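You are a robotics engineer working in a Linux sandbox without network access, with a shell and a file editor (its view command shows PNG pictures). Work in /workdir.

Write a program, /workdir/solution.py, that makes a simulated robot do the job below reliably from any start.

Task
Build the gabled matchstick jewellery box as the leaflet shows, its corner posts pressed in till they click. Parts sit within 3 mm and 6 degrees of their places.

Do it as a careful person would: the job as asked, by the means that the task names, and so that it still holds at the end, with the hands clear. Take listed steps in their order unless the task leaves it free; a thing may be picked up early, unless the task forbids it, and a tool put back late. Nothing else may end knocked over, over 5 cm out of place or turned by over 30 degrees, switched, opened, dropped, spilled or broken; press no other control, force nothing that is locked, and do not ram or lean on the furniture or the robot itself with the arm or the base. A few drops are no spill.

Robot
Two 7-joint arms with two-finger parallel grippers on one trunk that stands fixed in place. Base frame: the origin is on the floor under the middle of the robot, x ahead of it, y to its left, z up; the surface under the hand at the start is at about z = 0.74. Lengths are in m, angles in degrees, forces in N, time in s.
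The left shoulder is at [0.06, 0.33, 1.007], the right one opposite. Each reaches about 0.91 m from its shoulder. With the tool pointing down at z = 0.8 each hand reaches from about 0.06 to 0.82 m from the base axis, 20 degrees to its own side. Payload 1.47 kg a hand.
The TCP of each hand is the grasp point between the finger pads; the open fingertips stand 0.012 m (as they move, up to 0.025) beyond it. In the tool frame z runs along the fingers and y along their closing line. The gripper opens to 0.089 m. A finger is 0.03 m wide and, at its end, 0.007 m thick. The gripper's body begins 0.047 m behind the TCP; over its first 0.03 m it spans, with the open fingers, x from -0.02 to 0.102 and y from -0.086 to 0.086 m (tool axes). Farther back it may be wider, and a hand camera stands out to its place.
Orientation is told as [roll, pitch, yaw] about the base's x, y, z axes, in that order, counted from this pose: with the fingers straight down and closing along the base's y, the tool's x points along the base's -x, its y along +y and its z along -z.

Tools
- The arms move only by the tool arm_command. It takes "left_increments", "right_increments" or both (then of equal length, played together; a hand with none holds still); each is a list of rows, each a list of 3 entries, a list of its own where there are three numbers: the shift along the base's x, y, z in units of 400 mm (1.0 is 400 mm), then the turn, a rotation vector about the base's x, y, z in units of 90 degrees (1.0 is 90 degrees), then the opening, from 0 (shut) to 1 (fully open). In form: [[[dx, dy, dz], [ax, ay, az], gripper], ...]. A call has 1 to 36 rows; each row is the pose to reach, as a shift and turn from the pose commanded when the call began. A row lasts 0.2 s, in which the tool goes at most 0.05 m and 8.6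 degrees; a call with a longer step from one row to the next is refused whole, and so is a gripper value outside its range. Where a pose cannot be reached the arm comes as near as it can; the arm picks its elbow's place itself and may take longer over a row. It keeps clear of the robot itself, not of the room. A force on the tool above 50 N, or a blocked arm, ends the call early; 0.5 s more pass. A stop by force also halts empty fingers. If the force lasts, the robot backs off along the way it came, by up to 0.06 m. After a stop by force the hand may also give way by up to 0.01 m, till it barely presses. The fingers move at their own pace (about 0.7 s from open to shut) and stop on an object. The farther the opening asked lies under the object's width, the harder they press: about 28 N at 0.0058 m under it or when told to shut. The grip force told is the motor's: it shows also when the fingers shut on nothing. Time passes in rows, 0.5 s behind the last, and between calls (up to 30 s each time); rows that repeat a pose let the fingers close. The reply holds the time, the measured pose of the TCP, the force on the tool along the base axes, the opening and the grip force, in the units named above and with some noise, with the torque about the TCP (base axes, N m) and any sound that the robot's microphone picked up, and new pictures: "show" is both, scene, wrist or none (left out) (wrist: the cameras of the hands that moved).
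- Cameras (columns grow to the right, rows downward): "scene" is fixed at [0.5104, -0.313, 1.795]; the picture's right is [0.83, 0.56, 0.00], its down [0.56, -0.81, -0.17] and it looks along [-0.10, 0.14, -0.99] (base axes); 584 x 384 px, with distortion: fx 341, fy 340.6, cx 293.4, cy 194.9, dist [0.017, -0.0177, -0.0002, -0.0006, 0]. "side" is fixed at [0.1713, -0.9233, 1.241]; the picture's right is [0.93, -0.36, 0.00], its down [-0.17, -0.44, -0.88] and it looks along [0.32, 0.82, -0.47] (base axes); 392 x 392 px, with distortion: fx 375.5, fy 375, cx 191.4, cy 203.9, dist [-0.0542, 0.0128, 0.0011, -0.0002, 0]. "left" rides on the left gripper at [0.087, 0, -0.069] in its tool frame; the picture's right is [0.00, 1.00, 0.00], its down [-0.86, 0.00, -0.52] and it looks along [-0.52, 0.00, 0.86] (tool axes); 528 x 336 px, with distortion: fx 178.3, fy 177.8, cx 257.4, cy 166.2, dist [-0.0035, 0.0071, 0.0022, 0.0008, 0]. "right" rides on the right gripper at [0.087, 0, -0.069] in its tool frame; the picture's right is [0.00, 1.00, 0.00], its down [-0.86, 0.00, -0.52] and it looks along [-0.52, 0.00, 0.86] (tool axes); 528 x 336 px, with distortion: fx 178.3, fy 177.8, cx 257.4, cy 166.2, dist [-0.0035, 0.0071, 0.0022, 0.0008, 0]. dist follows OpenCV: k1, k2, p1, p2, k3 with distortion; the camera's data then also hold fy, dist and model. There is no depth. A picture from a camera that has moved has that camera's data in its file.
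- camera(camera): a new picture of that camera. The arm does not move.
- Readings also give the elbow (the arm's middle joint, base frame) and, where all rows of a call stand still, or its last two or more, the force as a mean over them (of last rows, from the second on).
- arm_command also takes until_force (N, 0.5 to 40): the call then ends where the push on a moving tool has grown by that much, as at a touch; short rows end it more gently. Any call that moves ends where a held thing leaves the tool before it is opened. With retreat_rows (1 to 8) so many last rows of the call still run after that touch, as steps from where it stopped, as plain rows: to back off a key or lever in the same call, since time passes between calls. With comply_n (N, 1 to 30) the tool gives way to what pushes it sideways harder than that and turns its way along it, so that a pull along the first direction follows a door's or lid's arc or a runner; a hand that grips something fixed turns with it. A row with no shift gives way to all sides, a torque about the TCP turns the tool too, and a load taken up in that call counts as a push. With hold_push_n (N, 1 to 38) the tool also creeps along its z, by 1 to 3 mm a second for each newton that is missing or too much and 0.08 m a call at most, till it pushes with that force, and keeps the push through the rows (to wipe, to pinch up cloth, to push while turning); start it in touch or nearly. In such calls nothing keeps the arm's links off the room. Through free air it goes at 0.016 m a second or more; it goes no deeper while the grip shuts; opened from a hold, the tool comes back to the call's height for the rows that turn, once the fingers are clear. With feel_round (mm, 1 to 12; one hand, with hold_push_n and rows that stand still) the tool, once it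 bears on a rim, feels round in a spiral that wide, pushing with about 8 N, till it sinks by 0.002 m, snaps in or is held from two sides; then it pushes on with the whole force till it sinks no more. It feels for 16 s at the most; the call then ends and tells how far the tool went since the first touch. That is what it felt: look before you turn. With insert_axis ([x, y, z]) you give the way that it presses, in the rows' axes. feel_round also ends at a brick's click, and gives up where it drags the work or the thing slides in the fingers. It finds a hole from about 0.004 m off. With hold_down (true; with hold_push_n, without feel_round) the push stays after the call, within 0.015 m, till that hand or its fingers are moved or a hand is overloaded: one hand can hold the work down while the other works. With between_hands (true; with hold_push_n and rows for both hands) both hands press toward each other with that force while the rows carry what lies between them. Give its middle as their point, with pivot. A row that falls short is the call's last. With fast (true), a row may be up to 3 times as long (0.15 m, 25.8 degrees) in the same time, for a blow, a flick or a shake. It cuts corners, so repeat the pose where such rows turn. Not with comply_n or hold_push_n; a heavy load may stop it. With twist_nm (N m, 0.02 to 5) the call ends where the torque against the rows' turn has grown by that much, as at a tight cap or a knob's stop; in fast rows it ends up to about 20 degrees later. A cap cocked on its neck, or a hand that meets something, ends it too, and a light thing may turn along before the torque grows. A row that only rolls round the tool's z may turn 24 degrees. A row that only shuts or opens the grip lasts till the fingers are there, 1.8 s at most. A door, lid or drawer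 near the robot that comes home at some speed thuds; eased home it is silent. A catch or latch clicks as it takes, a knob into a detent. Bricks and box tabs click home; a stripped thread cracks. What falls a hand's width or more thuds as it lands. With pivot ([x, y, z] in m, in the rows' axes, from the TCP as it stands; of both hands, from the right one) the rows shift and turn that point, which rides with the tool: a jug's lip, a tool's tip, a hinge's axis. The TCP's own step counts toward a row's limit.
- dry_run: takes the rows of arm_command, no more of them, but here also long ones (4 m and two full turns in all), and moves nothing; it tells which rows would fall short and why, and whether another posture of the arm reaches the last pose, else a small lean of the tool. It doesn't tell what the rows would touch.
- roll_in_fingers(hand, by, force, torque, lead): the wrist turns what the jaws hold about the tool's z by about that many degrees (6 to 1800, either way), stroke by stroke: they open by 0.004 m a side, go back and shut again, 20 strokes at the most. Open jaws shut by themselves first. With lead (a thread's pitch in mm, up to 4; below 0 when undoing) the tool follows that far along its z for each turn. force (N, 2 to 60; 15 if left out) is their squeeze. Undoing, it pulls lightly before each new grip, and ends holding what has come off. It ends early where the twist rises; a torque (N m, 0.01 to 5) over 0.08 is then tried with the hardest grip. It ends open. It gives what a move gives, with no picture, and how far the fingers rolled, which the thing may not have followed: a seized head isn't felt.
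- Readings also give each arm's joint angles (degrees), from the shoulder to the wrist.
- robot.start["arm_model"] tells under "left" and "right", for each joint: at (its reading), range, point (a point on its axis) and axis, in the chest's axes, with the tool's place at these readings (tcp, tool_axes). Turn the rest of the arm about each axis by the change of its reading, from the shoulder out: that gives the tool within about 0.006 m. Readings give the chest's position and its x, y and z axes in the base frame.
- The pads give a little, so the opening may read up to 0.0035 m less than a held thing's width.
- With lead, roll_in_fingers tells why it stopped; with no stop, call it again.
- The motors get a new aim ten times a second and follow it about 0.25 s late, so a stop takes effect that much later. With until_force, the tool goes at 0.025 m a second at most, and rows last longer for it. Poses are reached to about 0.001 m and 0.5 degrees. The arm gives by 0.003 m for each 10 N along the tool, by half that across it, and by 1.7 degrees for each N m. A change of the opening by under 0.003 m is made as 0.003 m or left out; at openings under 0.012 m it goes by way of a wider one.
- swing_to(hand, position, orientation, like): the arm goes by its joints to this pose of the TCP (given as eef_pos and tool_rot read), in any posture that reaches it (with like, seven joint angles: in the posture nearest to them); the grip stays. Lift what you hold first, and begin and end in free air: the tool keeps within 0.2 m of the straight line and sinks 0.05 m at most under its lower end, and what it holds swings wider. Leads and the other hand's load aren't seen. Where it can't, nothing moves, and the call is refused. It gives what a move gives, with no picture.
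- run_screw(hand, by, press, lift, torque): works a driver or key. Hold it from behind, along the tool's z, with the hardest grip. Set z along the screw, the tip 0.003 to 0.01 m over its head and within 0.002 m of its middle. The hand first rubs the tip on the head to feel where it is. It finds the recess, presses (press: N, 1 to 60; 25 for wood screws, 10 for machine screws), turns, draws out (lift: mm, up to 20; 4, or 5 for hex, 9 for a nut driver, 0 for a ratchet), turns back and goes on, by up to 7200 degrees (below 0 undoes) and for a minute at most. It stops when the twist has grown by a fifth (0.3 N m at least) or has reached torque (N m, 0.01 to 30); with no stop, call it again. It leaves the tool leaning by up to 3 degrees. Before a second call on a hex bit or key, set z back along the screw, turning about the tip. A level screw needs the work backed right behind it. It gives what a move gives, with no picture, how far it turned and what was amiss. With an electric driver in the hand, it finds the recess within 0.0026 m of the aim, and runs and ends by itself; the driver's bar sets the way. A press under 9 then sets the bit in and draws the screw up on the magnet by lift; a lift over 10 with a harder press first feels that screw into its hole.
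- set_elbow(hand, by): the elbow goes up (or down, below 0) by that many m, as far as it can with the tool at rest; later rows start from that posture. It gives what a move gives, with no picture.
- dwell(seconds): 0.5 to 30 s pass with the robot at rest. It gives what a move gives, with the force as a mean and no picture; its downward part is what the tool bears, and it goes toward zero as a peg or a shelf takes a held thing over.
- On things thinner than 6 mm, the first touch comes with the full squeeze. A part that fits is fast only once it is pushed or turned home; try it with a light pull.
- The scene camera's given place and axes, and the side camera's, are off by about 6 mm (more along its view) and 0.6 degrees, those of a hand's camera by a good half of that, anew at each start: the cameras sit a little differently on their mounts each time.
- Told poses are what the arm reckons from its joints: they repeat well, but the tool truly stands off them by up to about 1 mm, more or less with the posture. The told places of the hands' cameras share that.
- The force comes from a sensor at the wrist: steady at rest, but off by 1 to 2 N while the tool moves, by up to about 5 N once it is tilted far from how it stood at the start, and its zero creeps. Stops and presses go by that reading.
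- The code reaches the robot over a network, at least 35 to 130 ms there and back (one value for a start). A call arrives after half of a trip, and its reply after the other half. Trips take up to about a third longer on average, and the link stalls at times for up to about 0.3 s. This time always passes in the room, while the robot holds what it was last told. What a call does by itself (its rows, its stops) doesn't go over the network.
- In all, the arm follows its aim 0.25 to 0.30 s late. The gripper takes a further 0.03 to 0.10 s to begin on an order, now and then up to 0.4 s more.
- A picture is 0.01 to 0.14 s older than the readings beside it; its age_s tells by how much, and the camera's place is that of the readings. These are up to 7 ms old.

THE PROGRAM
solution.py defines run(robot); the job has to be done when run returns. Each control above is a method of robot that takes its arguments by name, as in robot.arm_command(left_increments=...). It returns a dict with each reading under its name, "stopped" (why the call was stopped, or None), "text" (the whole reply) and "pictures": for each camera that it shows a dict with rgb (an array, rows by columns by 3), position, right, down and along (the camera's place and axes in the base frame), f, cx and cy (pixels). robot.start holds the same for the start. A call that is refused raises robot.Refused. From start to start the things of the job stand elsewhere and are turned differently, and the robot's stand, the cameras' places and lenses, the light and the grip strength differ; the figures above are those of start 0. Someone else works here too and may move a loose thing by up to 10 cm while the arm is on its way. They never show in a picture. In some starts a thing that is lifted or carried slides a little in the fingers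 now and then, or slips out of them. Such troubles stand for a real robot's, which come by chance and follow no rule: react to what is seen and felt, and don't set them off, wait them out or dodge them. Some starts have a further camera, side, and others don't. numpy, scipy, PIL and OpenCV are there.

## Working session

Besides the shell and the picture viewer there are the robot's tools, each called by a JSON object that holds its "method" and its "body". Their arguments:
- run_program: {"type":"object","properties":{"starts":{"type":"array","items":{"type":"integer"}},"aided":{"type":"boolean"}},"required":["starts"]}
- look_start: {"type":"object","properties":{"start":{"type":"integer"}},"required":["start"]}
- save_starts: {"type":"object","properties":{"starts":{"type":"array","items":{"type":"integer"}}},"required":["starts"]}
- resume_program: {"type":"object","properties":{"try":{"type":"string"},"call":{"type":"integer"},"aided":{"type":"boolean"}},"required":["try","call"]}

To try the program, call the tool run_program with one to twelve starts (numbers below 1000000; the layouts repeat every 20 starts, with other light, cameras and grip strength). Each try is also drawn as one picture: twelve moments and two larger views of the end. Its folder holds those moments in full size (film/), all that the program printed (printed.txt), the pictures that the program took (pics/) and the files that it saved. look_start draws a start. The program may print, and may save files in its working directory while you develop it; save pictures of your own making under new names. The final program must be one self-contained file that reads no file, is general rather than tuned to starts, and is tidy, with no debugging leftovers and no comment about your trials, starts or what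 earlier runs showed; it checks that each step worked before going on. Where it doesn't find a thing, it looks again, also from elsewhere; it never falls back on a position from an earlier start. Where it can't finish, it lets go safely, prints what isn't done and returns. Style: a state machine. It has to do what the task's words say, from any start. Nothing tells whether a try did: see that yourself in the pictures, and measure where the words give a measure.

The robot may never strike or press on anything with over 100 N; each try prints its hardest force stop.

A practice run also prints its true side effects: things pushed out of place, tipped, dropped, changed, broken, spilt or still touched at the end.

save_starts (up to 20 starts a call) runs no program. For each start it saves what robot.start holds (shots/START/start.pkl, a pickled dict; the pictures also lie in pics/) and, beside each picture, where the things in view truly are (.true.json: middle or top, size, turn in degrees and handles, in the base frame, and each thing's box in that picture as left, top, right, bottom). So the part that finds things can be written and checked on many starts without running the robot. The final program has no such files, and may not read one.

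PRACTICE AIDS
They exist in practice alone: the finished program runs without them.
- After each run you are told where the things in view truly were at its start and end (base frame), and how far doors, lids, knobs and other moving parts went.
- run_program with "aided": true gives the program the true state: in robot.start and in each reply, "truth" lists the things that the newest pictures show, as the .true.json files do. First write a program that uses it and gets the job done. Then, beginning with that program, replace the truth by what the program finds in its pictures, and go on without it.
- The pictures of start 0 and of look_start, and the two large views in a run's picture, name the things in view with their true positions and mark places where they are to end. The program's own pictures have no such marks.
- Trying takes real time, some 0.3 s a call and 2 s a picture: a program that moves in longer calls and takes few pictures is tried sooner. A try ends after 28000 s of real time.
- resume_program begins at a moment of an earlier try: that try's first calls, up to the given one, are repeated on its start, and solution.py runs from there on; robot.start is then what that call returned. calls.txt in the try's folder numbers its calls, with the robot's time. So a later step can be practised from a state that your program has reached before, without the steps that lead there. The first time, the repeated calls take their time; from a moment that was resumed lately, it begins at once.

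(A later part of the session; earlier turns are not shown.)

```bash
cd /workdir && cat src/40_arm.py src/45_space.py src/47_grasp.py
```

```text
# --------------------------------------------------------------------------
# The arms.
# --------------------------------------------------------------------------

DOWNWARD = np.diag([-1.0, 1.0, -1.0])
FULL_OPENING = 89.0


def pointing(yaw, lean=0.0):
    """Tool axes: straight down, leant about the closing line, then turned about the vertical."""
    return turn(EZ * yaw) @ turn(EY * lean) @ DOWNWARD


class Gripper(Shape):
    """The gripper at one opening, in the tool's frame."""

    def __init__(self, width):
        half = width / 2
        self.tip = tip = np.sqrt(55 ** 2 - (half - 9) ** 2) - 30
        link = np.array([(4, -40), (13, -22), (48, -66), (48, -80), (4, -62)]) + (half, tip)
        fingers = mirrored([box(16, (half, half + 7), (tip - 8, tip), HAND),
                            box(16, (half, half + 13), (tip - 40, tip - 8), HAND)], 1)
        palm = [[(x, y, z), (-x, y, z), (-x, -y, z), (x, -y, z)] for x, y, z in ((20, 50, -47), (38, 55, -85))]
        bulk = mirrored([prism(link, 0, (-12, 12), HAND)], 1)
        bulk += [Solid(*palm, HAND), box(38, 55, (-150, -85), HAND), box((-58, -35), 15, (-122, -80), HAND)]
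        camera = prism([(37, -130), (37, -114), (80, -62), (108, -76), (100, -100)], 1, (-14, 14), HAND)
        super().__init__(fingers + bulk + [camera])
        self.from_camera = Shape(fingers + bulk)
        self.tips = np.array([(x, side * y, tip - rise) for x in (-16, -8, 0, 8, 16) for side in (1, -1)
                              for y, rise in ((half, 0), (half + 7, 0), (half + 13, 8))])
        self.fingers = np.vstack([s.skin(5) for s in fingers])
        self.bulk = np.vstack([s.skin(12) for s in bulk + [camera]])


@functools.cache
def gripper_at(width):
    return Gripper(width)


def gripper(width):
    return gripper_at(round(float(np.clip(width, 0, FULL_OPENING))))


class Chain:
    """Kinematics of one arm, for many postures at once."""

    def __init__(self, start, name):
        model = start["arm_model"][name]
        chest = pose(np.array(start["chest position"]) * 1000, np.array(start["chest axes"]).T)
        self.at = np.array(model["at"])
        self.limits = np.array(model["range"])
        self.points = carry(chest, np.array(model["point"]) * 1000)
        self.axes = unit(np.array(model["axis"]) @ chest[:3, :3].T)
        self.tool = chest @ pose(np.array(model["tcp"]) * 1000,
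                                 Rotation.from_matrix(np.array(model["tool_axes"]).T).as_matrix())
        self.shoulder = self.points[0]

    def forward(self, joints):
        """Tool poses, and points and axes of the joints."""
        joints = np.atleast_2d(joints)
        turns = Rotation.from_rotvec(((joints - self.at)[..., None] * self.axes).reshape(-1, 3), degrees=True)
        links = np.tile(np.eye(4), (len(joints), 7, 1, 1))
        links[..., :3, :3] = turns.as_matrix().reshape(-1, 7, 3, 3)
        links[..., :3, 3] = self.points - np.einsum("njab,jb->nja", links[..., :3, :3], self.points)
        for j in range(1, 7):
            links[:, j] = links[:, j - 1] @ links[:, j]
        points = np.einsum("njab,jb->nja", links[..., :3, :3], self.points) + links[..., :3, 3]
        return links[:, 6] @ self.tool, points, np.einsum("njab,jb->nja", links[..., :3, :3], self.axes)

    def solve(self, tools, seeds=None, rounds=30):
        """Joints near the seeds (else with the elbow up) for these tool poses, and whether they reach them."""
        tools = np.reshape(tools, (-1, 4, 4))
        if seeds is None:
            toward = tools[:, :3, 3] - 250 * tools[:, :3, 2] - self.shoulder
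            joints = np.tile([0.0, 25.0, 0.0, 100.0, 0.0, 55.0, 0.0], (len(tools), 1))
            joints[:, 0] = np.degrees(np.arctan2(toward[:, 1], toward[:, 0])) * self.axes[0, 2]
            now, _, axes = self.forward(joints)
            side = np.cross(now[:, :3, 1], tools[:, :3, 1])
            joints[:, 6] = np.degrees(np.arctan2(np.sum(side * axes[:, 6], 1),
                                                 np.sum(now[:, :3, 1] * tools[:, :3, 1], 1)))
            freedom = np.array([1, 1, 0.05, 1, 1, 1, 1])
        else:
            joints = np.array(np.broadcast_to(seeds, (len(tools), 7)), float)
            freedom = np.ones(7)
        for _ in range(rounds):
            now, points, axes = self.forward(joints)
            missing = Rotation.from_matrix(tools[:, :3, :3] @ now[:, :3, :3].transpose(0, 2, 1)).as_rotvec()
            error = np.c_[tools[:, :3, 3] - now[:, :3, 3], 300 * missing]
            size = np.linalg.norm(error, axis=1)
            if size.max() < 0.05:
                break
            slopes = np.concatenate([np.cross(axes, now[:, None, :3, 3] - points), 300 * axes], 2) * freedom[:, None]
            damped = slopes.transpose(0, 2, 1) @ slopes + 60 * np.eye(6)
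            change = (slopes @ np.linalg.solve(damped, error[..., None]))[..., 0] * freedom
            joints += np.degrees(change * np.minimum(1, 0.35 / (np.abs(change).max(1, keepdims=True) + 1e-9)))
        if seeds is None:
            joints[:, 6] = (joints[:, 6] + 180) % 360 - 180
        return joints, size < 0.5

    def room(self, joints):
        """Degrees left before the nearest joint limit or the stretched elbow."""
        joints = np.atleast_2d(joints)
        to_limits = np.minimum(joints - self.limits[:, 0], self.limits[:, 1] - joints).min(1)
        return np.minimum(to_limits, joints[:, 3] - 23)

    def balls(self, joints, width):
        """Centres and radii of balls that enclose the gripper and, in the last twelve, the arm."""
        tools, points, _ = self.forward(joints)
        solids = gripper(width).solids
        links = [np.linspace(points[:, a], points[:, b], 4, axis=1) for a, b in ((1, 3), (3, 5), (5, 6))]
        return (np.concatenate([carry_all(tools, np.array([s.middle for s in solids]))] + links, 1),
                np.r_[[s.radius for s in solids], [90] * 6, 80, 75, 75, 65, 55, 50])


class Hand:
    """One arm with its gripper and camera.

    tool:    the pose that the robot reports; aim is the one it was last told
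    mount:   how the camera truly sits, from its told place
    shift:   takes reported poses to where the camera last saw them to be
    in_hand: the pose of the load in the tool's frame
    """

    def __init__(self, robot, name):
        self.robot, self.name = robot, name
        self.chain = Chain(robot.start, name)
        self.mount, self.shift = np.eye(4), np.eye(4)
        self.read(robot.start)
        self.aim = self.tool.copy()
        self.opening = self.width
        self.camera = inverse(self.tool) @ View(robot.start["pictures"][name]).told
        self.side = np.sign(self.chain.shoulder[1])
        self.load = self.in_hand = None

    def read(self, reply):
        def reading(key):
            return np.array(reply[f"{self.name}_{key}"], float)

        axes = Rotation.from_euler("xyz", reading("tool_rot"), degrees=True).as_matrix() @ DOWNWARD
        self.tool = pose(reading("eef_pos") * 1000, axes)
        self.joints = reading("joint angles")
        self.force = reading("contact_force")
        self.width = float(reading("width")) * 1000
        self.squeeze = float(reading("grasp_force"))
        self.reply = reply

    @property
    def seen(self):
        return self.shift @ self.tool

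    def tool_for(self, frame):
        """The pose to tell the robot for the load to be at this one."""
        return inverse(self.shift) @ frame @ inverse(self.in_hand)

    def outline(self):
        """Points on the gripper and on what it holds, in the tool's frame."""
        points = [gripper(self.width).fingers[::4], gripper(self.width).bulk]
        if self.load:
            points.append(carry(self.in_hand, self.load.shape.skin))
        return np.vstack(points)

    def glide(self, *goals, opening=None, stride=40.0, rest=0, **options):
        """Moves the tool straight through the goals; False if it was stopped or fell short."""
        if opening is not None:
            self.opening = float(np.clip(opening, 0, FULL_OPENING))
        path, here = [], self.aim
        for goal in goals or [self.aim]:
            shift, spin = goal[:3, 3] - here[:3, 3], turn_of(goal[:3, :3] @ here[:3, :3].T)
            count = max(int(np.ceil(max(np.linalg.norm(shift) / stride, np.linalg.norm(spin) / 8.0))), 1)
            path += [pose(here[:3, 3] + shift * s, turn(spin * s) @ here[:3, :3])
                     for s in np.arange(1, count + 1) / count]
            here = goal
        path += path[-1:] * rest
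        while path:
            spins = np.array([turn_of(p[:3, :3] @ self.aim[:3, :3].T) for p in path[:36]])
            wide = np.flatnonzero(np.linalg.norm(spins, axis=1) > 160)
            count = wide[0] if len(wide) else len(spins)
            rows = [[((p[:3, 3] - self.aim[:3, 3]) / 400).tolist(), (spin / 90).tolist(), self.opening / FULL_OPENING]
                    for p, spin in zip(path[:count], spins)]
            self.read(self.robot.arm_command(**{self.name + "_increments": rows}, **options))
            self.aim, path = path[count - 1], path[count:]
            if self.reply["stopped"] or "out of reach" in self.reply["text"]:
                self.aim = self.tool.copy()
                return False
        return True

    def swing(self, goal, joints):
        """Goes to the goal by the joints."""
        angles = Rotation.from_matrix(goal[:3, :3] @ DOWNWARD).as_euler("xyz", degrees=True)
        self.read(self.robot.swing_to(hand=self.name, position=(goal[:3, 3] / 1000).tolist(),
                                      orientation=angles.tolist(), like=joints.tolist()))
        self.aim = self.tool.copy() if self.reply["stopped"] else goal

    def settle(self):
        self.read(self.robot.dwell(seconds=0.5))

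    def set_opening(self, opening):
        if abs(opening - self.opening) > 1:
            self.glide(opening=opening, rest=1)

    def poise(self, goal):
        """Brings the tool exactly to the goal; only a move of some length, from above, lands that well."""
        for _ in range(4):
            self.glide(raised(goal, 3), goal, rest=1)
            lowest = self.in_hand @ pose(self.load.kind.middle - EZ * self.load.kind.high[2] / 2)
            miss = np.linalg.norm(((self.tool - goal) @ lowest)[:2, 3])
            if miss < 0.3 and gap(self.tool, goal)[1] < 0.5:
                return
            self.aim = self.aim @ twist(step_of(inverse(self.aim) @ self.tool) * (0.5 if miss < 0.7 else 1))

    def lower(self, heights, force):
        """Goes down by these distances, one in each row, till the push has grown by the force."""
        return self.glide(*[raised(self.aim, -height) for height in heights], until_force=force)


# --------------------------------------------------------------------------
# Free space.
# --------------------------------------------------------------------------

class Relief:
    """Heights of the things on the table, on a grid of 1 mm."""

    ORIGIN, SIZE = np.array([100, -750]), np.array([1000, 1500])

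    def __init__(self, bodies, ground=None):
        self.heights = ground.heights.copy() if ground else np.full(self.SIZE, TABLE_HEIGHT, np.float32)
        self.widened = {}
        for body in bodies:
            for solid in body.shape.solids:
                corners = carry(body.pose, solid.corners)[:, :2] - self.ORIGIN
                first, last = np.clip([corners.min(0), corners.max(0) + 2], 0, self.SIZE).astype(int)
                patch = self.heights[first[0]:last[0], first[1]:last[1]]
                xs, ys = [self.ORIGIN[k] + np.arange(first[k], last[k]) for k in (0, 1)]
                patch[:] = np.maximum(patch, solid.tops(body.pose, xs, ys))

    def headroom(self, points, margin):
        """How far each point is above everything that lies within the margin beside it."""
        if margin not in self.widened:
            form = cv2.MORPH_ELLIPSE if margin < 10 else cv2.MORPH_RECT
            self.widened[margin] = cv2.dilate(self.heights, cv2.getStructuringElement(form, (2 * margin + 1,) * 2))
        index = np.clip((points[..., :2] - self.ORIGIN + 0.5).astype(np.int32), 0, self.SIZE - 1)
        return points[..., 2] - self.widened[margin][index[..., 0], index[..., 1]]

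    def under(self, frames, points, margin):
        """The least headroom of a set of points, at each of many poses."""
        chunks = np.array_split(frames, 1 + len(frames) * len(points) // 300000)
        return np.concatenate([self.headroom(carry_all(chunk, points), margin).min(1) for chunk in chunks])

    def under_arm(self, chain, joints):
        centres, radii = chain.balls(joints, 0)
        return (self.headroom(centres[:, -12:], 45) - radii[-12:]).min(1)


def apart(one, other):
    """The least gap between an arm's balls, in each of its postures, and the other arm's in all of theirs."""
    centres = other[0].reshape(-1, 3)
    distances = np.linalg.norm(one[0][:, :, None] - centres, axis=-1)
    return (distances - one[1][:, None] - np.tile(other[1], len(other[0]))).min((1, 2))


def route(hand, other, relief, goal, joints):
    """Poses and postures, over the things and clear of the other arm, between which the arm can swing."""
    chain = hand.chain
    outline = hand.outline()
    obstacle = other.chain.balls(other.joints, other.width)
    ends, seeds = np.array([hand.tool, goal]), np.array([hand.joints, joints])
    needed = np.maximum(14 - relief.under(ends, outline, 12), 0)
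    lifts = sorted(itertools.product((0, 25, 50, 80, 120, 170), repeat=3), key=lambda h: h[0] + h[1] + 1.5 * h[2])
    lifts = np.array(lifts) + np.r_[needed, 0]
    tops = [np.array([raised(end, h) for h in lifts[:, k]]) for k, end in enumerate(ends)]
    (first, leaves), (last, arrives) = [chain.solve(top, seed) for top, seed in zip(tops, seeds)]
    halfway = np.array([raised(tool, h) for tool, h in zip(chain.forward((first + last) / 2)[0], lifts[:, 2])])
    middle, passes = chain.solve(halfway, (first + last) / 2)
    for k in np.flatnonzero(leaves & arrives & passes):
        stops = [first[k], middle[k], last[k]]
        path = np.vstack([np.linspace(a, b, int(np.abs(b - a).max() / 1.5) + 2) for a, b in zip(stops, stops[1:])])
        whole = np.vstack([np.linspace(seeds[0], first[k], 4)[1:], path[::3], np.linspace(last[k], seeds[1], 4)])
        if (chain.room(np.array(stops)).min() > 0 and relief.under(chain.forward(path)[0], outline, 12).min() > 10
                and relief.under_arm(chain, path).min() > 0
                and apart(chain.balls(whole, hand.width), obstacle).min() > 0):
            direct = lifts[k, 2] == 0 and np.abs(last[k] - first[k]).max() < 70
            return [(tops[0][k], first[k])] + [(halfway[k], middle[k])] * (not direct) + [(tops[1][k], last[k])]
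    return None


# --------------------------------------------------------------------------
# Choosing a grip that works both where a part lies and where it is to go.
# --------------------------------------------------------------------------

class Grips:
    """The ways to take a kind of part: tool poses in its frame, with their widths and costs."""

    def __init__(self, kind):
        entries = []
        shifts = np.array(list(itertools.product(range(-12, 13, 3), np.arange(-6, 25, 1.5))))
        for number, (axis, region, aim) in enumerate(kind.pinches):
            closing, one, two = np.roll(np.eye(3), -axis, 0)
            width = np.ptp(region.corners[:, axis])
            face = aim + np.mgrid[-45:45, -45:45].reshape(2, -1).T @ np.array([one, two])
            face = face[region.holds(face)] - aim
            off_centre = abs(aim[0] - kind.pinches[0][2][0])
            for angle, flip in itertools.product(range(0, 360, 10), (1, -1)):
                along = turn(closing * angle) @ one
                axes = np.column_stack([np.cross(flip * closing, along), flip * closing, along])
                across, depth = (face @ axes)[:, ::2].T[:, None] - shifts.T[:, :, None]
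                pad = (np.abs(across) < 14.5) & (depth < -0.5) & (depth > -33)
                area = pad.sum(1)
                drift = np.linalg.norm(pad @ face / np.maximum(area, 1)[:, None], axis=1)
                cost = 4 * np.log(min(len(face), 600) / np.clip(area, 1, 600)) + drift / 6
                cost += np.abs(shifts[:, 0]) / 20 + off_centre / 20
                for k in np.flatnonzero(area > 0.16 * min(len(face), 600)):
                    tool = pose(aim + axes @ (shifts[k, 0], 0, shifts[k, 1] - gripper(width).tip), axes)
                    entries.append((cost[k], tool, width, number * 1000 + (angle + 1) * flip))
        entries.sort(key=lambda entry: entry[0])
        columns = [np.array(column) for column in zip(*entries)]
        free = by_width(columns[2], lambda rows, width: ~kind.holds(
            carry_all(columns[1][rows], gripper(width + 3.5).tips), 1.0).any(1))
        self.costs, self.tools, self.widths, self.groups = [column[free] for column in columns]


grips_of = functools.cache(Grips)


def by_width(widths, test):
    """Runs a test on the rows of each width in turn."""
    passed = np.zeros(len(widths), bool)
    for width in np.unique(widths):
        passed[widths == width] = test(widths == width, width)
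    return passed


def upward(kind, frame):
    """The way out for a part at this pose: square to the side that it rests on."""
    ways = np.vstack([(frame @ kind.likes)[:, :3, :3] @ rest[2] for rest in kind.rests])
    best = ways[ways[:, 2].argmax()]
    return best if 0.75 < best[2] < 0.998 else EZ


class Berth:
    """A part at a pose among the other things: which grips leave room for the gripper there, and reach it."""

    PLAYS = (16, 11, 7)

    def __init__(self, kind, frame, relief, lift, way=EZ):
        self.grips, self.frames = grips_of(kind), frame @ kind.likes
        self.around, self.lift, self.way = relief, lift, way
        level = pose(rotation=turn(unit(np.cross(way, EZ)) * np.degrees(np.arccos(way[2]))))
        self.level = placed(*frame[:2, 3], 2 * BOARD_HEIGHT) @ level @ pose(-frame[:3, 3])
        self.alone = Relief([Body(kind, self.level @ frame)])
        self.leans = np.degrees(np.arccos(np.clip(-self.frames[:, 2, :3] @ self.grips.tools[:, :3, 2].T, -1, 1)))
        self.usable = (self.leans < 95) & (np.abs(way @ self.frames[:, :3, :3] @ self.grips.tools[:, :3, 1].T) < 0.2)
        like, grip = np.nonzero(self.usable)
        tools = self.frames[like] @ self.grips.tools[grip]
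        self.usable[like, grip] = by_width(self.grips.widths[grip], lambda rows, width: (
            (relief.under(tools[rows], gripper(width + 1).tips, 1) > 1.2)
            & self.clear(tools[rows], gripper(width + 8).tips, 2, 1.2)))

    def clear(self, tools, points, margin, headroom):
        """At which tool poses these points of the gripper stay clear, there and on the way there."""
        least = self.alone.under(self.level @ tools, points, margin)
        for back in (0, 12, 30) if self.way[2] < 1 else (0,):
            least = np.minimum(least, self.around.under(pose(self.way * back) @ tools, points, margin))
        return least > headroom

    def play(self, tools, widths):
        """How much wider than the part the fingers can be opened at each pose; 0 where they do not fit."""
        plays = np.zeros(len(tools))
        for play in self.PLAYS:
            todo = np.flatnonzero(plays == 0)
            plays[todo] = play * by_width(widths[todo], lambda rows, width: (
                self.clear(tools[todo[rows]], gripper(width + play).fingers, 2, 1)
                & self.clear(tools[todo[rows]], gripper(width + play).bulk, 6, 3)))
        return plays

    def rate(self, hands, chosen, max_lean):
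        """For each hand and grip, the cheapest way there: cost, pose of the part, joints and opening."""
        like, grip = np.nonzero(self.usable[:, chosen] & (self.leans[:, chosen] < max_lean))
        grip = chosen[grip]
        tools = self.frames[like] @ self.grips.tools[grip]
        plays = self.play(tools, self.grips.widths[grip])
        costs = (self.leans[like, grip] / 35) ** 2 + (self.PLAYS[0] - plays) / 10
        ways = {}
        for hand in hands:
            wrists = np.linalg.norm(tools[:, :3, 3] - 250 * tools[:, :3, 2] - hand.chain.shoulder, axis=1)
            rows = np.flatnonzero((plays > 0) & (wrists < 760))
            if not len(rows):
                continue
            joints, good = hand.chain.solve(tools[rows])
            lifted, rises = hand.chain.solve(raised(tools[rows], self.lift), joints, 8)
            room = np.minimum(hand.chain.room(joints), hand.chain.room(lifted))
            good &= rises & (room > 3) & (self.around.under_arm(hand.chain, joints) > 0)
            totals = costs[rows] + (np.maximum(30 - room, 0) / 14) ** 2
            for k in sorted(np.flatnonzero(good), key=lambda k: -totals[k]):
                row = rows[k]
                ways[hand, grip[row]] = (totals[k], self.frames[like[row]], joints[k],
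                                         self.grips.widths[grip[row]] + plays[row])
        return ways


class Plan:
    """A hand and a grip, with the part's pose, the joints and the opening at both ends."""

    def __init__(self, hand, grips, index, here, there):
        self.hand, self.grip, self.width = hand, grips.tools[index], grips.widths[index]
        self.key = (hand.name, grips.groups[index])
        self.cost = grips.costs[index] + here[0] + there[0] + np.abs(here[2] - there[2]).max() / 300
        self.pick, self.pick_joints, self.pick_opening = here[1:]
        self.put, self.put_joints, self.put_opening = there[1:]


def best_plan(hands, source, target, banned=()):
    """The cheapest plan that takes a part from one berth to another, or None."""
    grips, plans = source.grips, []
    for max_lean, tries, enough in ((22, 3, 5), (52, 4, 8), (95, 12, np.inf)):
        chosen = np.flatnonzero(np.all([(b.usable & (b.leans < max_lean)).any(0) for b in (source, target)], 0))
        ranks = np.zeros(len(chosen), int)
        for group in np.unique(grips.groups[chosen]):
            rows = grips.groups[chosen] == group
            ranks[rows] = np.arange(rows.sum())
        here = source.rate(hands, chosen[np.isin(ranks, np.arange(tries) ** 2 + 2 * np.arange(tries))], max_lean)
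        there = target.rate({hand for hand, _ in here}, np.array(sorted({grip for _, grip in here}), int), max_lean)
        plans = [Plan(hand, grips, grip, here[hand, grip], there[hand, grip]) for hand, grip in there if (hand, grip) in here]
        plans = sorted((plan for plan in plans if plan.key not in banned), key=lambda plan: plan.cost)
        if plans and plans[0].cost < enough:
            break
    return plans[0] if plans else None
```

```bash
cd /workdir && cat src/50_world.py src/60_builder.py
```

```text
# --------------------------------------------------------------------------
# What the robot knows of its table, and how it looks and moves about there.
# --------------------------------------------------------------------------

class Hitch(Exception):
    """A step did not go as planned."""


class Lost(Hitch):
    """Things are not where they were thought to be."""


VIEW_SPREAD = np.array([1, 1, 1, 0.15, 0.15, 0.15])
KIT = ((LID, 1), (BASE, 1), (ROOF, 2), (LONG_WALL, 2), (END_WALL, 2), (GABLE, 2), (POST, 4), (CUSHION, 1),
       (DISH, 2), (RIDGE, 1), (FINIAL, 2))


def green_patch(views):
    """The pose of the board from the green of its mat, or None if that is not all in view."""
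    cell = 4
    grid = np.moveaxis(np.mgrid[100:1100:cell, -800:800:cell, BOARD_HEIGHT:BOARD_HEIGHT + 1], 0, -1)[:, :, 0]
    green = np.zeros(grid.shape[:2], bool)
    for view in views:
        places, depth = view.project(grid)
        r, g, b = np.moveaxis(view.colours(places), -1, 0)
        green |= (depth > 0) & view.inside(places) & (g > 1.25 * r + 4) & (g > 1.05 * b)
    green = ndimage.binary_opening(green)
    labels, count = ndimage.label(ndimage.maximum_filter(green, 50))
    if not count:
        return None
    largest = green & (labels == np.bincount(labels[green]).argmax())
    centre, size, yaw = cv2.minAreaRect(grid[largest][:, :2].astype(np.float32))
    if np.abs(np.sort(size) - (320, 820)).max() > 35:
        return None
    return placed(*centre, BOARD_HEIGHT, (yaw + 90 * (size[0] > size[1]) + 90) % 180 - 90)


class World:
    def __init__(self, robot):
        self.robot = robot
        self.hands = [Hand(robot, "left"), Hand(robot, "right")]
        self.board = self.table = None
        self.racks, self.built, self.loose = [], [], []

    @property
    def scene(self):
        return [self.table, self.board] + self.racks + self.built + self.loose if self.board else []

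    def other(self, hand):
        return self.hands[hand is self.hands[0]]

    def relief(self, without=None, spaces=(LEAFLET_SPACE,)):
        bodies = [body for body in self.scene[1:] if body is not without]
        return Relief(bodies + [Body(space, self.board.pose) for space in spaces if self.board])

    def picture(self, camera):
        mounts = {hand.name: hand.mount for hand in self.hands}
        view = View(self.robot.camera(camera=camera)["pictures"][camera], mounts.get(camera, np.eye(4)))
        view.hands = [Body(gripper(hand.width).from_camera if hand.name == camera else gripper(hand.width), hand.tool)
                      for hand in self.hands]
        return view

    def travel(self, hand, goal, joints, relief):
        """Lifts the hand, swings it over and lowers it to the goal; False if there is no such way."""
        stops = route(hand, self.other(hand), relief, goal, joints)
        if stops is None:
            return False
        if gap(stops[0][0], hand.tool)[0] > 3 and not hand.glide(stops[0][0]):
            raise Hitch(f"the {hand.name} hand could not rise")
        for stop in stops[1:]:
            try:
                hand.swing(*stop)
            except self.robot.Refused:
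                return False
            if hand.reply["stopped"]:
                raise Hitch(f"the {hand.name} hand was stopped on its way")
        if gap(goal, hand.aim)[0] > 1 and not hand.glide(goal):
            raise Hitch(f"the {hand.name} hand could not come down")
        return True

    def take_up(self, hand, tools, relief, beside=None):
        """Goes to the first of these tool poses that is free and within reach."""
        other = self.other(hand)
        obstacle = other.chain.balls(other.joints if beside is None else beside, other.width)
        tools = tools[relief.under(tools, hand.outline(), 12) > 14]
        for batch in np.split(tools, range(40, len(tools), 40))[:8] if len(tools) else ():
            joints, good = hand.chain.solve(batch)
            good &= (hand.chain.room(joints) > 6) & (relief.under_arm(hand.chain, joints) > 0)
            good &= apart(hand.chain.balls(joints, hand.width), obstacle) > 5
            if any(self.travel(hand, batch[k], joints[k], relief) for k in np.flatnonzero(good)[:3]):
                return True
        return False

    def park(self, hand):
        spots = np.array([pose((x, hand.side * 540, 1070), pointing(180 + hand.side * 35)) for x in (300, 360)])
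        if gap(hand.tool, spots[0])[0] > 70 and not self.take_up(hand, spots, self.relief()):
            raise Hitch(f"the {hand.name} hand found no way aside")

    def make_way(self, hand):
        """Parks the other hand, and this one first if it stands in the way."""
        try:
            self.park(self.other(hand))
        except Hitch:
            self.park(hand)
            self.park(self.other(hand))

    def look_down(self, hand, spot, yaw, height, relief):
        """A view from straight above a spot, or from as near to that as the arm gets."""
        inward = unit((hand.chain.shoulder - spot) * (1, 1, 0))
        options = sorted(itertools.product((0, 40, 80, 130, 200), (0, 40, 80, 130), (0, 25, -25, 50, -50, 90, -90)),
                         key=lambda o: o[0] + o[1] + abs(o[2]))
        tools = []
        for back, rise, swerve in options:
            axes = pointing(yaw + swerve, 24)
            tools.append(pose(spot + inward * back + EZ * (height + rise) - axes @ hand.camera[:3, 3], axes))
        if not self.take_up(hand, np.array(tools), relief):
            return None
        hand.set_opening(0)
        hand.settle()
        return self.picture(hand.name)

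    def find_board(self):
        for hand in self.hands:
            self.park(hand)
        views = [self.picture("scene")]
        frame = green_patch(views)
        for hand in self.hands:
            if frame is None:
                views.append(self.look_down(hand, np.array([500, hand.side * 200, BOARD_HEIGHT]), 180, 450, self.relief()))
                self.park(hand)
                frame = green_patch([view for view in views if view])
        if frame is None:
            raise Hitch("the board was not found")
        self.board, self.table = Body(PLAIN_BOARD, frame), Body(TABLE_TOP, frame)

    def tour(self, shift):
        """Views of the whole board, with each hand's camera fitted to them."""
        relief = self.relief(spaces=(LEAFLET_SPACE, UNSEEN_SPACE))
        views = {}
        for hand in self.hands:
            self.make_way(hand)
            stations = ((-170, 400, -20), (50, 400, 30), (80, 230, -30), (60, 70, -70), (-140, 70, -20), (-150, 240, 40))
            taken = [self.look_down(hand, carry(self.board.pose, (x + shift, hand.side * (y - shift), 0)),
                                    180 + hand.side * yaw, 240, relief) for x, y, yaw in stations]
            views[hand] = [view for view in taken if view]
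        return self.calibrate(views)

    def close_ups(self, spot):
        """Views of a spot from three sides."""
        relief = self.relief()
        for hand in sorted(self.hands, key=lambda h: np.linalg.norm(spot - h.chain.shoulder)):
            self.make_way(hand)
            toward = spot - hand.chain.shoulder
            yaw = np.degrees(np.arctan2(toward[1], toward[0]))
            taken = [self.look_down(hand, spot + turn(EZ * yaw) @ (x, y, 0), 180 + yaw, 160, relief)
                     for x, y in ((0, 70), (-80, 0), (0, -70))]
            views = [view for view in taken if view]
            if len(views) > 1:
                self.locate(views)
                return views
        return []

    def calibrate(self, views):
        """Fits the place of the board, and that of each camera on its hand, to the outline and grid of the mat."""
        every = sum(views.values(), [])
        mounts = [Unknown(taken, (3, 3, 3, 0.4, 0.4, 0.4)) for taken in views.values()]
        stand = Unknown(self.scene, (10, 10, 0.3, 0.02, 0.02, 1), self.board.pose)
        for self.board.shape, reaches in ((PLAIN_BOARD, (20, 12, 6)), (BOARD, (4, 3, 2))):
            fit(every, [self.board], self.scene, mounts + [stand], reaches)
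        for hand, mount in zip(views, mounts):
            hand.mount = hand.mount @ twist(mount.step)
        for view in every:
            fit([view], [self.board], self.scene, [Unknown([view], VIEW_SPREAD / 2)], (2, 2))
        return every

    def locate(self, views, held=(), movable=()):
        """Fits the views to the board and the box; returns the unknowns and the matches."""
        unknowns = [Unknown([view], VIEW_SPREAD) for view in views] + list(movable)
        matches = fit(views, [self.board] + self.built, self.scene + list(held), unknowns, (4, 2.5, 1.5))
        share, count = support(matches, self.board)
        if count > 40 and share < 0.35:
            raise Lost("the board is not where it was")
        return unknowns, matches

    def look(self, hands, movable=()):
        """Views from these hands where they stand, with the unknowns and matches that place them."""
        reply = self.robot.dwell(seconds=0.5)
        for hand in self.hands:
            hand.read(reply)
            if hand.load:
                hand.load.pose = hand.seen @ hand.in_hand
        views = [self.picture(hand.name) for hand in hands]
        unknowns, matches = self.locate(views, [hand.load for hand in self.hands if hand.load], movable)
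        self.note(hands, views)
        return views, unknowns, matches

    @staticmethod
    def note(hands, views):
        for hand, view in zip(hands, views):
            hand.shift = view.pose @ inverse(view.told @ hand.mount)

    def watch(self, worker, goal):
        """Brings the other hand's camera to where it sees the load that is about to go down to the goal."""
        observer, load = self.other(worker), worker.load
        points = carry(raised(goal, load.kind.stroke + 3), load.kind.core[:60])
        points = points[np.argsort(points[:, 2])[:30]]
        spot = points.mean(0)
        tool = worker.tool_for(raised(goal, load.kind.stroke + 3))
        relief = self.relief()
        options = []
        for azimuth, elevation, distance in itertools.product(range(0, 360, 20), (15, 28, 40, 52), (175, 210, 260)):
            back = turn(EZ * azimuth) @ turn(EY * -elevation) @ EX
            eye = spot + back * distance
            sights = points + (eye - points) * np.linspace(0.03, 0.8, 40)[:, None, None]
            hidden = (relief.headroom(sights, 1) < 0) | gripper(worker.width).holds(carry(inverse(tool), sights))
            merit = (1.1 - hidden.any(0).mean()) * (0.25 + abs(back @ tool[:3, 1])) / distance
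            for roll in (0, 45, -45):
                right = unit(np.cross(EZ, back))
                axes = np.column_stack([right, np.cross(right, back), -back]) @ turn(EZ * roll) @ turn(EX * -8)
                options.append((merit * (1 - abs(roll) / 400), pose(eye, axes) @ inverse(observer.camera)))
        tools = np.array([tool for _, tool in sorted(options, key=lambda option: -option[0])])
        tools = tools[np.linalg.norm(tools[:, :3, 3] - 250 * tools[:, :3, 2] - observer.chain.shoulder, axis=1) < 720]
        postures = worker.chain.solve(np.array([worker.tool, worker.tool_for(goal), raised(worker.tool, 40)]),
                                      worker.joints)[0]
        observer.set_opening(0)
        around = Relief([Body(load.kind, frame) for frame in (goal, worker.seen @ worker.in_hand)], relief)
        return self.take_up(observer, tools, around, postures)

    def take_stock(self, views, centre, reach, thorough):
        """Within reach of the centre, checks the loose parts and looks for all that are missing."""
        for part in [part for part in self.loose if np.all(np.abs(part.middle - centre)[:2] < reach)]:
            before = part.pose
            if confirm(views, [part], self.scene, FLAT / 3 if part.flat else FREE / 3, (2, 2)) < 0.4:
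                part.pose = before
                if gain(views, part, [body for body in self.scene if body is not part]) < 0.35:
                    self.loose.remove(part)
        volume = Volume(views, np.r_[centre[:2] - reach, TABLE_HEIGHT - 3], np.r_[centre[:2] + reach, TABLE_HEIGHT + 110])
        for body in self.scene[2:]:
            volume.claim(body)
        for kind, count in self.missing():
            rests = range(len(kind.rests) if thorough or kind is FINIAL else 1)
            for part, *rack in find(kind, count, volume, views, self.scene, (TABLE_HEIGHT, BOARD_HEIGHT), rests):
                (self.built if kind is BASE else self.loose).append(part)
                part.vague = np.max(reach) > 200 and (kind is FINIAL or not part.flat)
                self.racks += [r for r in rack if all(gap(r.pose, known.pose)[0] > 15 for known in self.racks)]
                for body in [part] + rack:
                    volume.claim(body)

    def missing(self):
        counts = [(kind, count - sum(part.kind is kind for part in self.built + self.loose)) for kind, count in KIT]
        return [(kind, count) for kind, count in counts if count > 0]


# --------------------------------------------------------------------------
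# The state machine.
# --------------------------------------------------------------------------

class Job:
    """One part on its way to a seat or, with no seat, to a stop where it can be taken anew."""

    def __init__(self, part, plan, seat, carrier, stroke):
        self.part, self.plan, self.hand, self.seat, self.carrier, self.stroke = part, plan, plan.hand, seat, carrier, stroke
        self.place = inverse(carrier.pose) @ plan.put
        self.watchers = [plan.hand]
        self.attempts = 0

    @property
    def goal(self):
        return self.carrier.pose @ self.place


class Builder:
    """Each state is a method that returns the next one."""

    def __init__(self, robot):
        self.world = World(robot)
        self.steps = [list(step) for step in LEAFLET]
        self.job = self.spot = None
        self.banned = set()
        self.hitches = self.surveys = 0

    def run(self):
        state = self.begin
        while state:
            try:
                state = state()
            except Hitch as hitch:
                print(f"Hitch: {hitch}.")
                self.hitches += 1
                state = None

    def begin(self):
        self.world.find_board()
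        return self.survey

    def survey(self):
        """Looks over the whole board, from other places each time."""
        world = self.world
        views = world.tour((0, 30, -30)[self.surveys % 3])
        world.take_stock(views, world.board.pose[:3, 3], np.array([225, 495]), self.surveys > 0)
        self.surveys += 1
        return self.survey if world.missing() and self.surveys < 2 else self.choose

    def inspect(self):
        """Looks closely round a spot for the parts that are missing."""
        views = self.world.close_ups(self.spot)
        if views:
            self.world.take_stock(views, self.spot, np.array([135, 135]), True)
        return self.choose

    def choose(self):
        """Picks the next part, its seat, the hand and the grip."""
        world = self.world
        seats = next((step for step in self.steps if step), None)
        if seats is None:
            return self.finish
        parts = [part for part in world.loose if any(part.kind is seat.kind for seat in seats)]
        if not parts or not world.built:
            raise Lost(f"no {seats[0].kind.name} was found")
        for part in parts:
            if part.vague:
                world.loose.remove(part)
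                self.spot = part.middle
                return self.inspect
        seats = sorted(seats, key=lambda seat: (seat.kind is CUSHION, -self.frame_of(seat)[0, 3]))
        seats = [seat for seat in seats if any(part.kind is seat.kind for part in parts)]
        awkward = [part for part in parts if not part.flat]
        pairs = itertools.product(awkward[:1], seats) if awkward else itertools.product(parts, seats[:1])
        pairs = [(part, seat) for part, seat in pairs if part.kind is seat.kind]
        self.job = self.direct_job(pairs)
        if self.job is None:
            raise Hitch(f"there is no way to take the {pairs[0][0].kind.name}")
        self.job.part.pose = self.job.plan.pick
        return self.approach

    def carrier_of(self, seat):
        return next(part for part in self.world.built if part.kind is seat.carrier)

    def frame_of(self, seat):
        return self.carrier_of(seat).pose @ seat.place

    def direct_job(self, pairs):
        jobs = []
        for spaces in ((LEAFLET_SPACE,), ()):
            for part, seat in pairs:
                relief = self.world.relief(part, spaces)
                source = Berth(part.kind, part.pose, relief, 35, upward(part.kind, part.pose))
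                target = Berth(part.kind, self.frame_of(seat), relief, part.kind.stroke + 20)
                plan = best_plan(self.world.hands, source, target, self.banned)
                if plan:
                    jobs.append(Job(part, plan, seat, self.carrier_of(seat), part.kind.stroke))
            if jobs:
                return min(jobs, key=lambda job: job.plan.cost)
        return None

    def approach(self):
        """Brings the open fingers over the part and checks that it is still there."""
        world, part, plan, hand = self.world, self.job.part, self.job.plan, self.job.hand
        world.make_way(hand)
        hand.set_opening(plan.pick_opening)
        relief = world.relief()
        over = pose(upward(part.kind, part.pose) * 25) @ part.pose @ plan.grip
        over = raised(over, max(15 - relief.under(over[None], hand.outline(), 12)[0], 0))
        if not world.travel(hand, over, hand.chain.solve(over, plan.pick_joints)[0][0], relief):
            self.banned.add(plan.key)
            return self.choose
        views = world.look([hand])[0]
        before = part.pose
        share = confirm(views, [part], world.scene, FLAT / 2 if part.flat else FREE / 4, (5, 3, 2))
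        TRACE("pick", views, part, share, before)
        if share < 0.4 or astray(part, before)[0] > 5:
            world.loose.remove(part)
            self.spot = part.middle
            return self.inspect
        return self.grasp

    def grasp(self):
        """Goes down round the part, closes and lifts it."""
        world, part, plan, hand = self.world, self.job.part, self.job.plan, self.job.hand
        tool = inverse(hand.shift) @ part.pose @ plan.grip
        above = pose(upward(part.kind, part.pose) * 25) @ tool
        free = hand.glide(raised(above, max(hand.aim[2, 3] - above[2, 3] - 3, 0)), above, tool, stride=4.5, rest=1, until_force=7)
        if not free:
            hand.glide(raised(hand.aim, 40))
            raise Lost(f"the fingers met something beside the {part.kind.name}")
        hand.glide(opening=0, rest=2)
        if abs(hand.width - plan.width) > 2.5:
            raise Lost(f"the fingers did not close on the {part.kind.name}")
        world.loose.remove(part)
        hand.load, hand.in_hand = part, inverse(hand.seen) @ part.pose
        hand.glide(raised(hand.aim, 6), raised(hand.aim, 16), stride=4, until_force=20)
        self.check_load()
        return self.carry

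    def check_load(self):
        if abs(self.job.hand.width - self.job.plan.width) > 2.5:
            raise Lost(f"the {self.job.part.kind.name} has left the fingers")

    def carry(self):
        """Takes the part to above its place and brings the other camera there."""
        world, job, hand = self.world, self.job, self.job.hand
        relief = world.relief()
        over = raised(job.goal, job.stroke + 8) @ inverse(hand.in_hand)
        over = raised(over, max(15 - relief.under(over[None], hand.outline(), 12)[0], 0))
        if not world.travel(hand, over, hand.chain.solve(over, job.plan.put_joints)[0][0], relief):
            raise Hitch(f"there is no way over for the {job.part.kind.name}")
        self.check_load()
        hand.shift = np.eye(4)
        if world.watch(hand, job.goal):
            job.watchers.append(world.other(hand))
        return self.align

    def measure(self):
        """Finds how the part lies in the fingers, and the box beneath it."""
        world, job, hand, part = self.world, self.job, self.job.hand, self.job.part
        movable = [Unknown(world.built, (0.5, 0.5, 0.2, 0.03, 0.03, 0.2), world.built[0].pose)]
        if job.carrier.shape not in (BASE, BOARD):
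            movable.append(Unknown([job.carrier], (0.3, 0.3, 0.2, 0.1, 0.1, 0.2)))
        views, unknowns, settled = world.look(job.watchers, movable)
        self.check_load()
        part.pose = hand.seen @ hand.in_hand
        slide = Unknown([part], (2, 0.5, 2, 0.5, 3, 0.5), hand.seen)
        matches = fit(views, [part], world.scene + [part], unknowns + [slide], (5, 3, 2, 1.5), settled)
        world.note(job.watchers, views)
        hand.in_hand = inverse(hand.seen) @ part.pose
        TRACE("measure", views, part, matches + settled, slide, job)

    def align(self):
        """Brings the part just over the mouth of its place."""
        job, hand = self.job, self.job.hand
        for _ in range(4):
            self.measure()
            mouth = raised(job.goal, job.stroke + 2.5)
            miss = np.abs(carry(job.part.pose, job.part.kind.corners) - carry(mouth, job.part.kind.corners)).max(0)
            if miss[:2].max() < 0.45 and miss[2] < 1.5:
                break
            tool = hand.tool_for(mouth)
            hand.glide(raised(tool, max(hand.aim[2, 3] - tool[2, 3], 3)))
            hand.poise(tool)
        return self.insert

    def height(self):
        """How far the held part is above its place."""
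        hand, middle = self.job.hand, self.job.part.kind.middle
        return carry(hand.seen @ hand.in_hand, middle)[2] - carry(self.job.goal, middle)[2]

    def insert(self):
        """Lowers the part, slowly at the mouth and at the bottom, till it rests."""
        job, hand = self.job, self.job.hand
        depth = self.height()
        heights = np.r_[np.arange(1, 7), np.arange(10, depth - 4, 4.5), np.arange(max(depth - 3, 7), depth + 2.5)]
        hand.lower(heights, 4)
        TRACE("insert", hand, self.height())
        return self.press if job.part.kind is POST else self.release

    def press(self):
        hand = self.job.hand
        for _ in range(6):
            hand.lower(np.arange(1, 3), 35)
            TRACE("insert", hand, self.height())
            if "click" in hand.reply["text"]:
                break
        hand.glide(hand.tool.copy())
        return self.release

    def release(self):
        """Lets go and lifts the hand clear."""
        job, hand = self.job, self.job.hand
        job.part.pose = hand.seen @ hand.in_hand
        hand.glide(opening=max(job.plan.put_opening, 14), rest=1)
        hand.load = None
        hand.glide(raised(hand.aim, 40), stride=10)
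        return self.verify

    def verify(self):
        """Checks that the part sits in its seat."""
        world, job, part = self.world, self.job, self.job.part
        world.loose.append(part)
        views = world.look(job.watchers)[0]
        part.pose = job.goal
        share = confirm(views, [part], world.scene, FREE / 3, (4, 3, 2))
        distance, angle = astray(part, job.goal)
        TRACE("verify", views, part, share, job)
        world.loose.remove(part)
        world.built.append(part)
        next(step for step in self.steps if step).remove(job.seat)
        self.banned.clear()
        return self.choose

    def finish(self):
        for hand in self.world.hands:
            self.world.make_way(hand)
        return None


def run(robot):
    Builder(robot).run()
```

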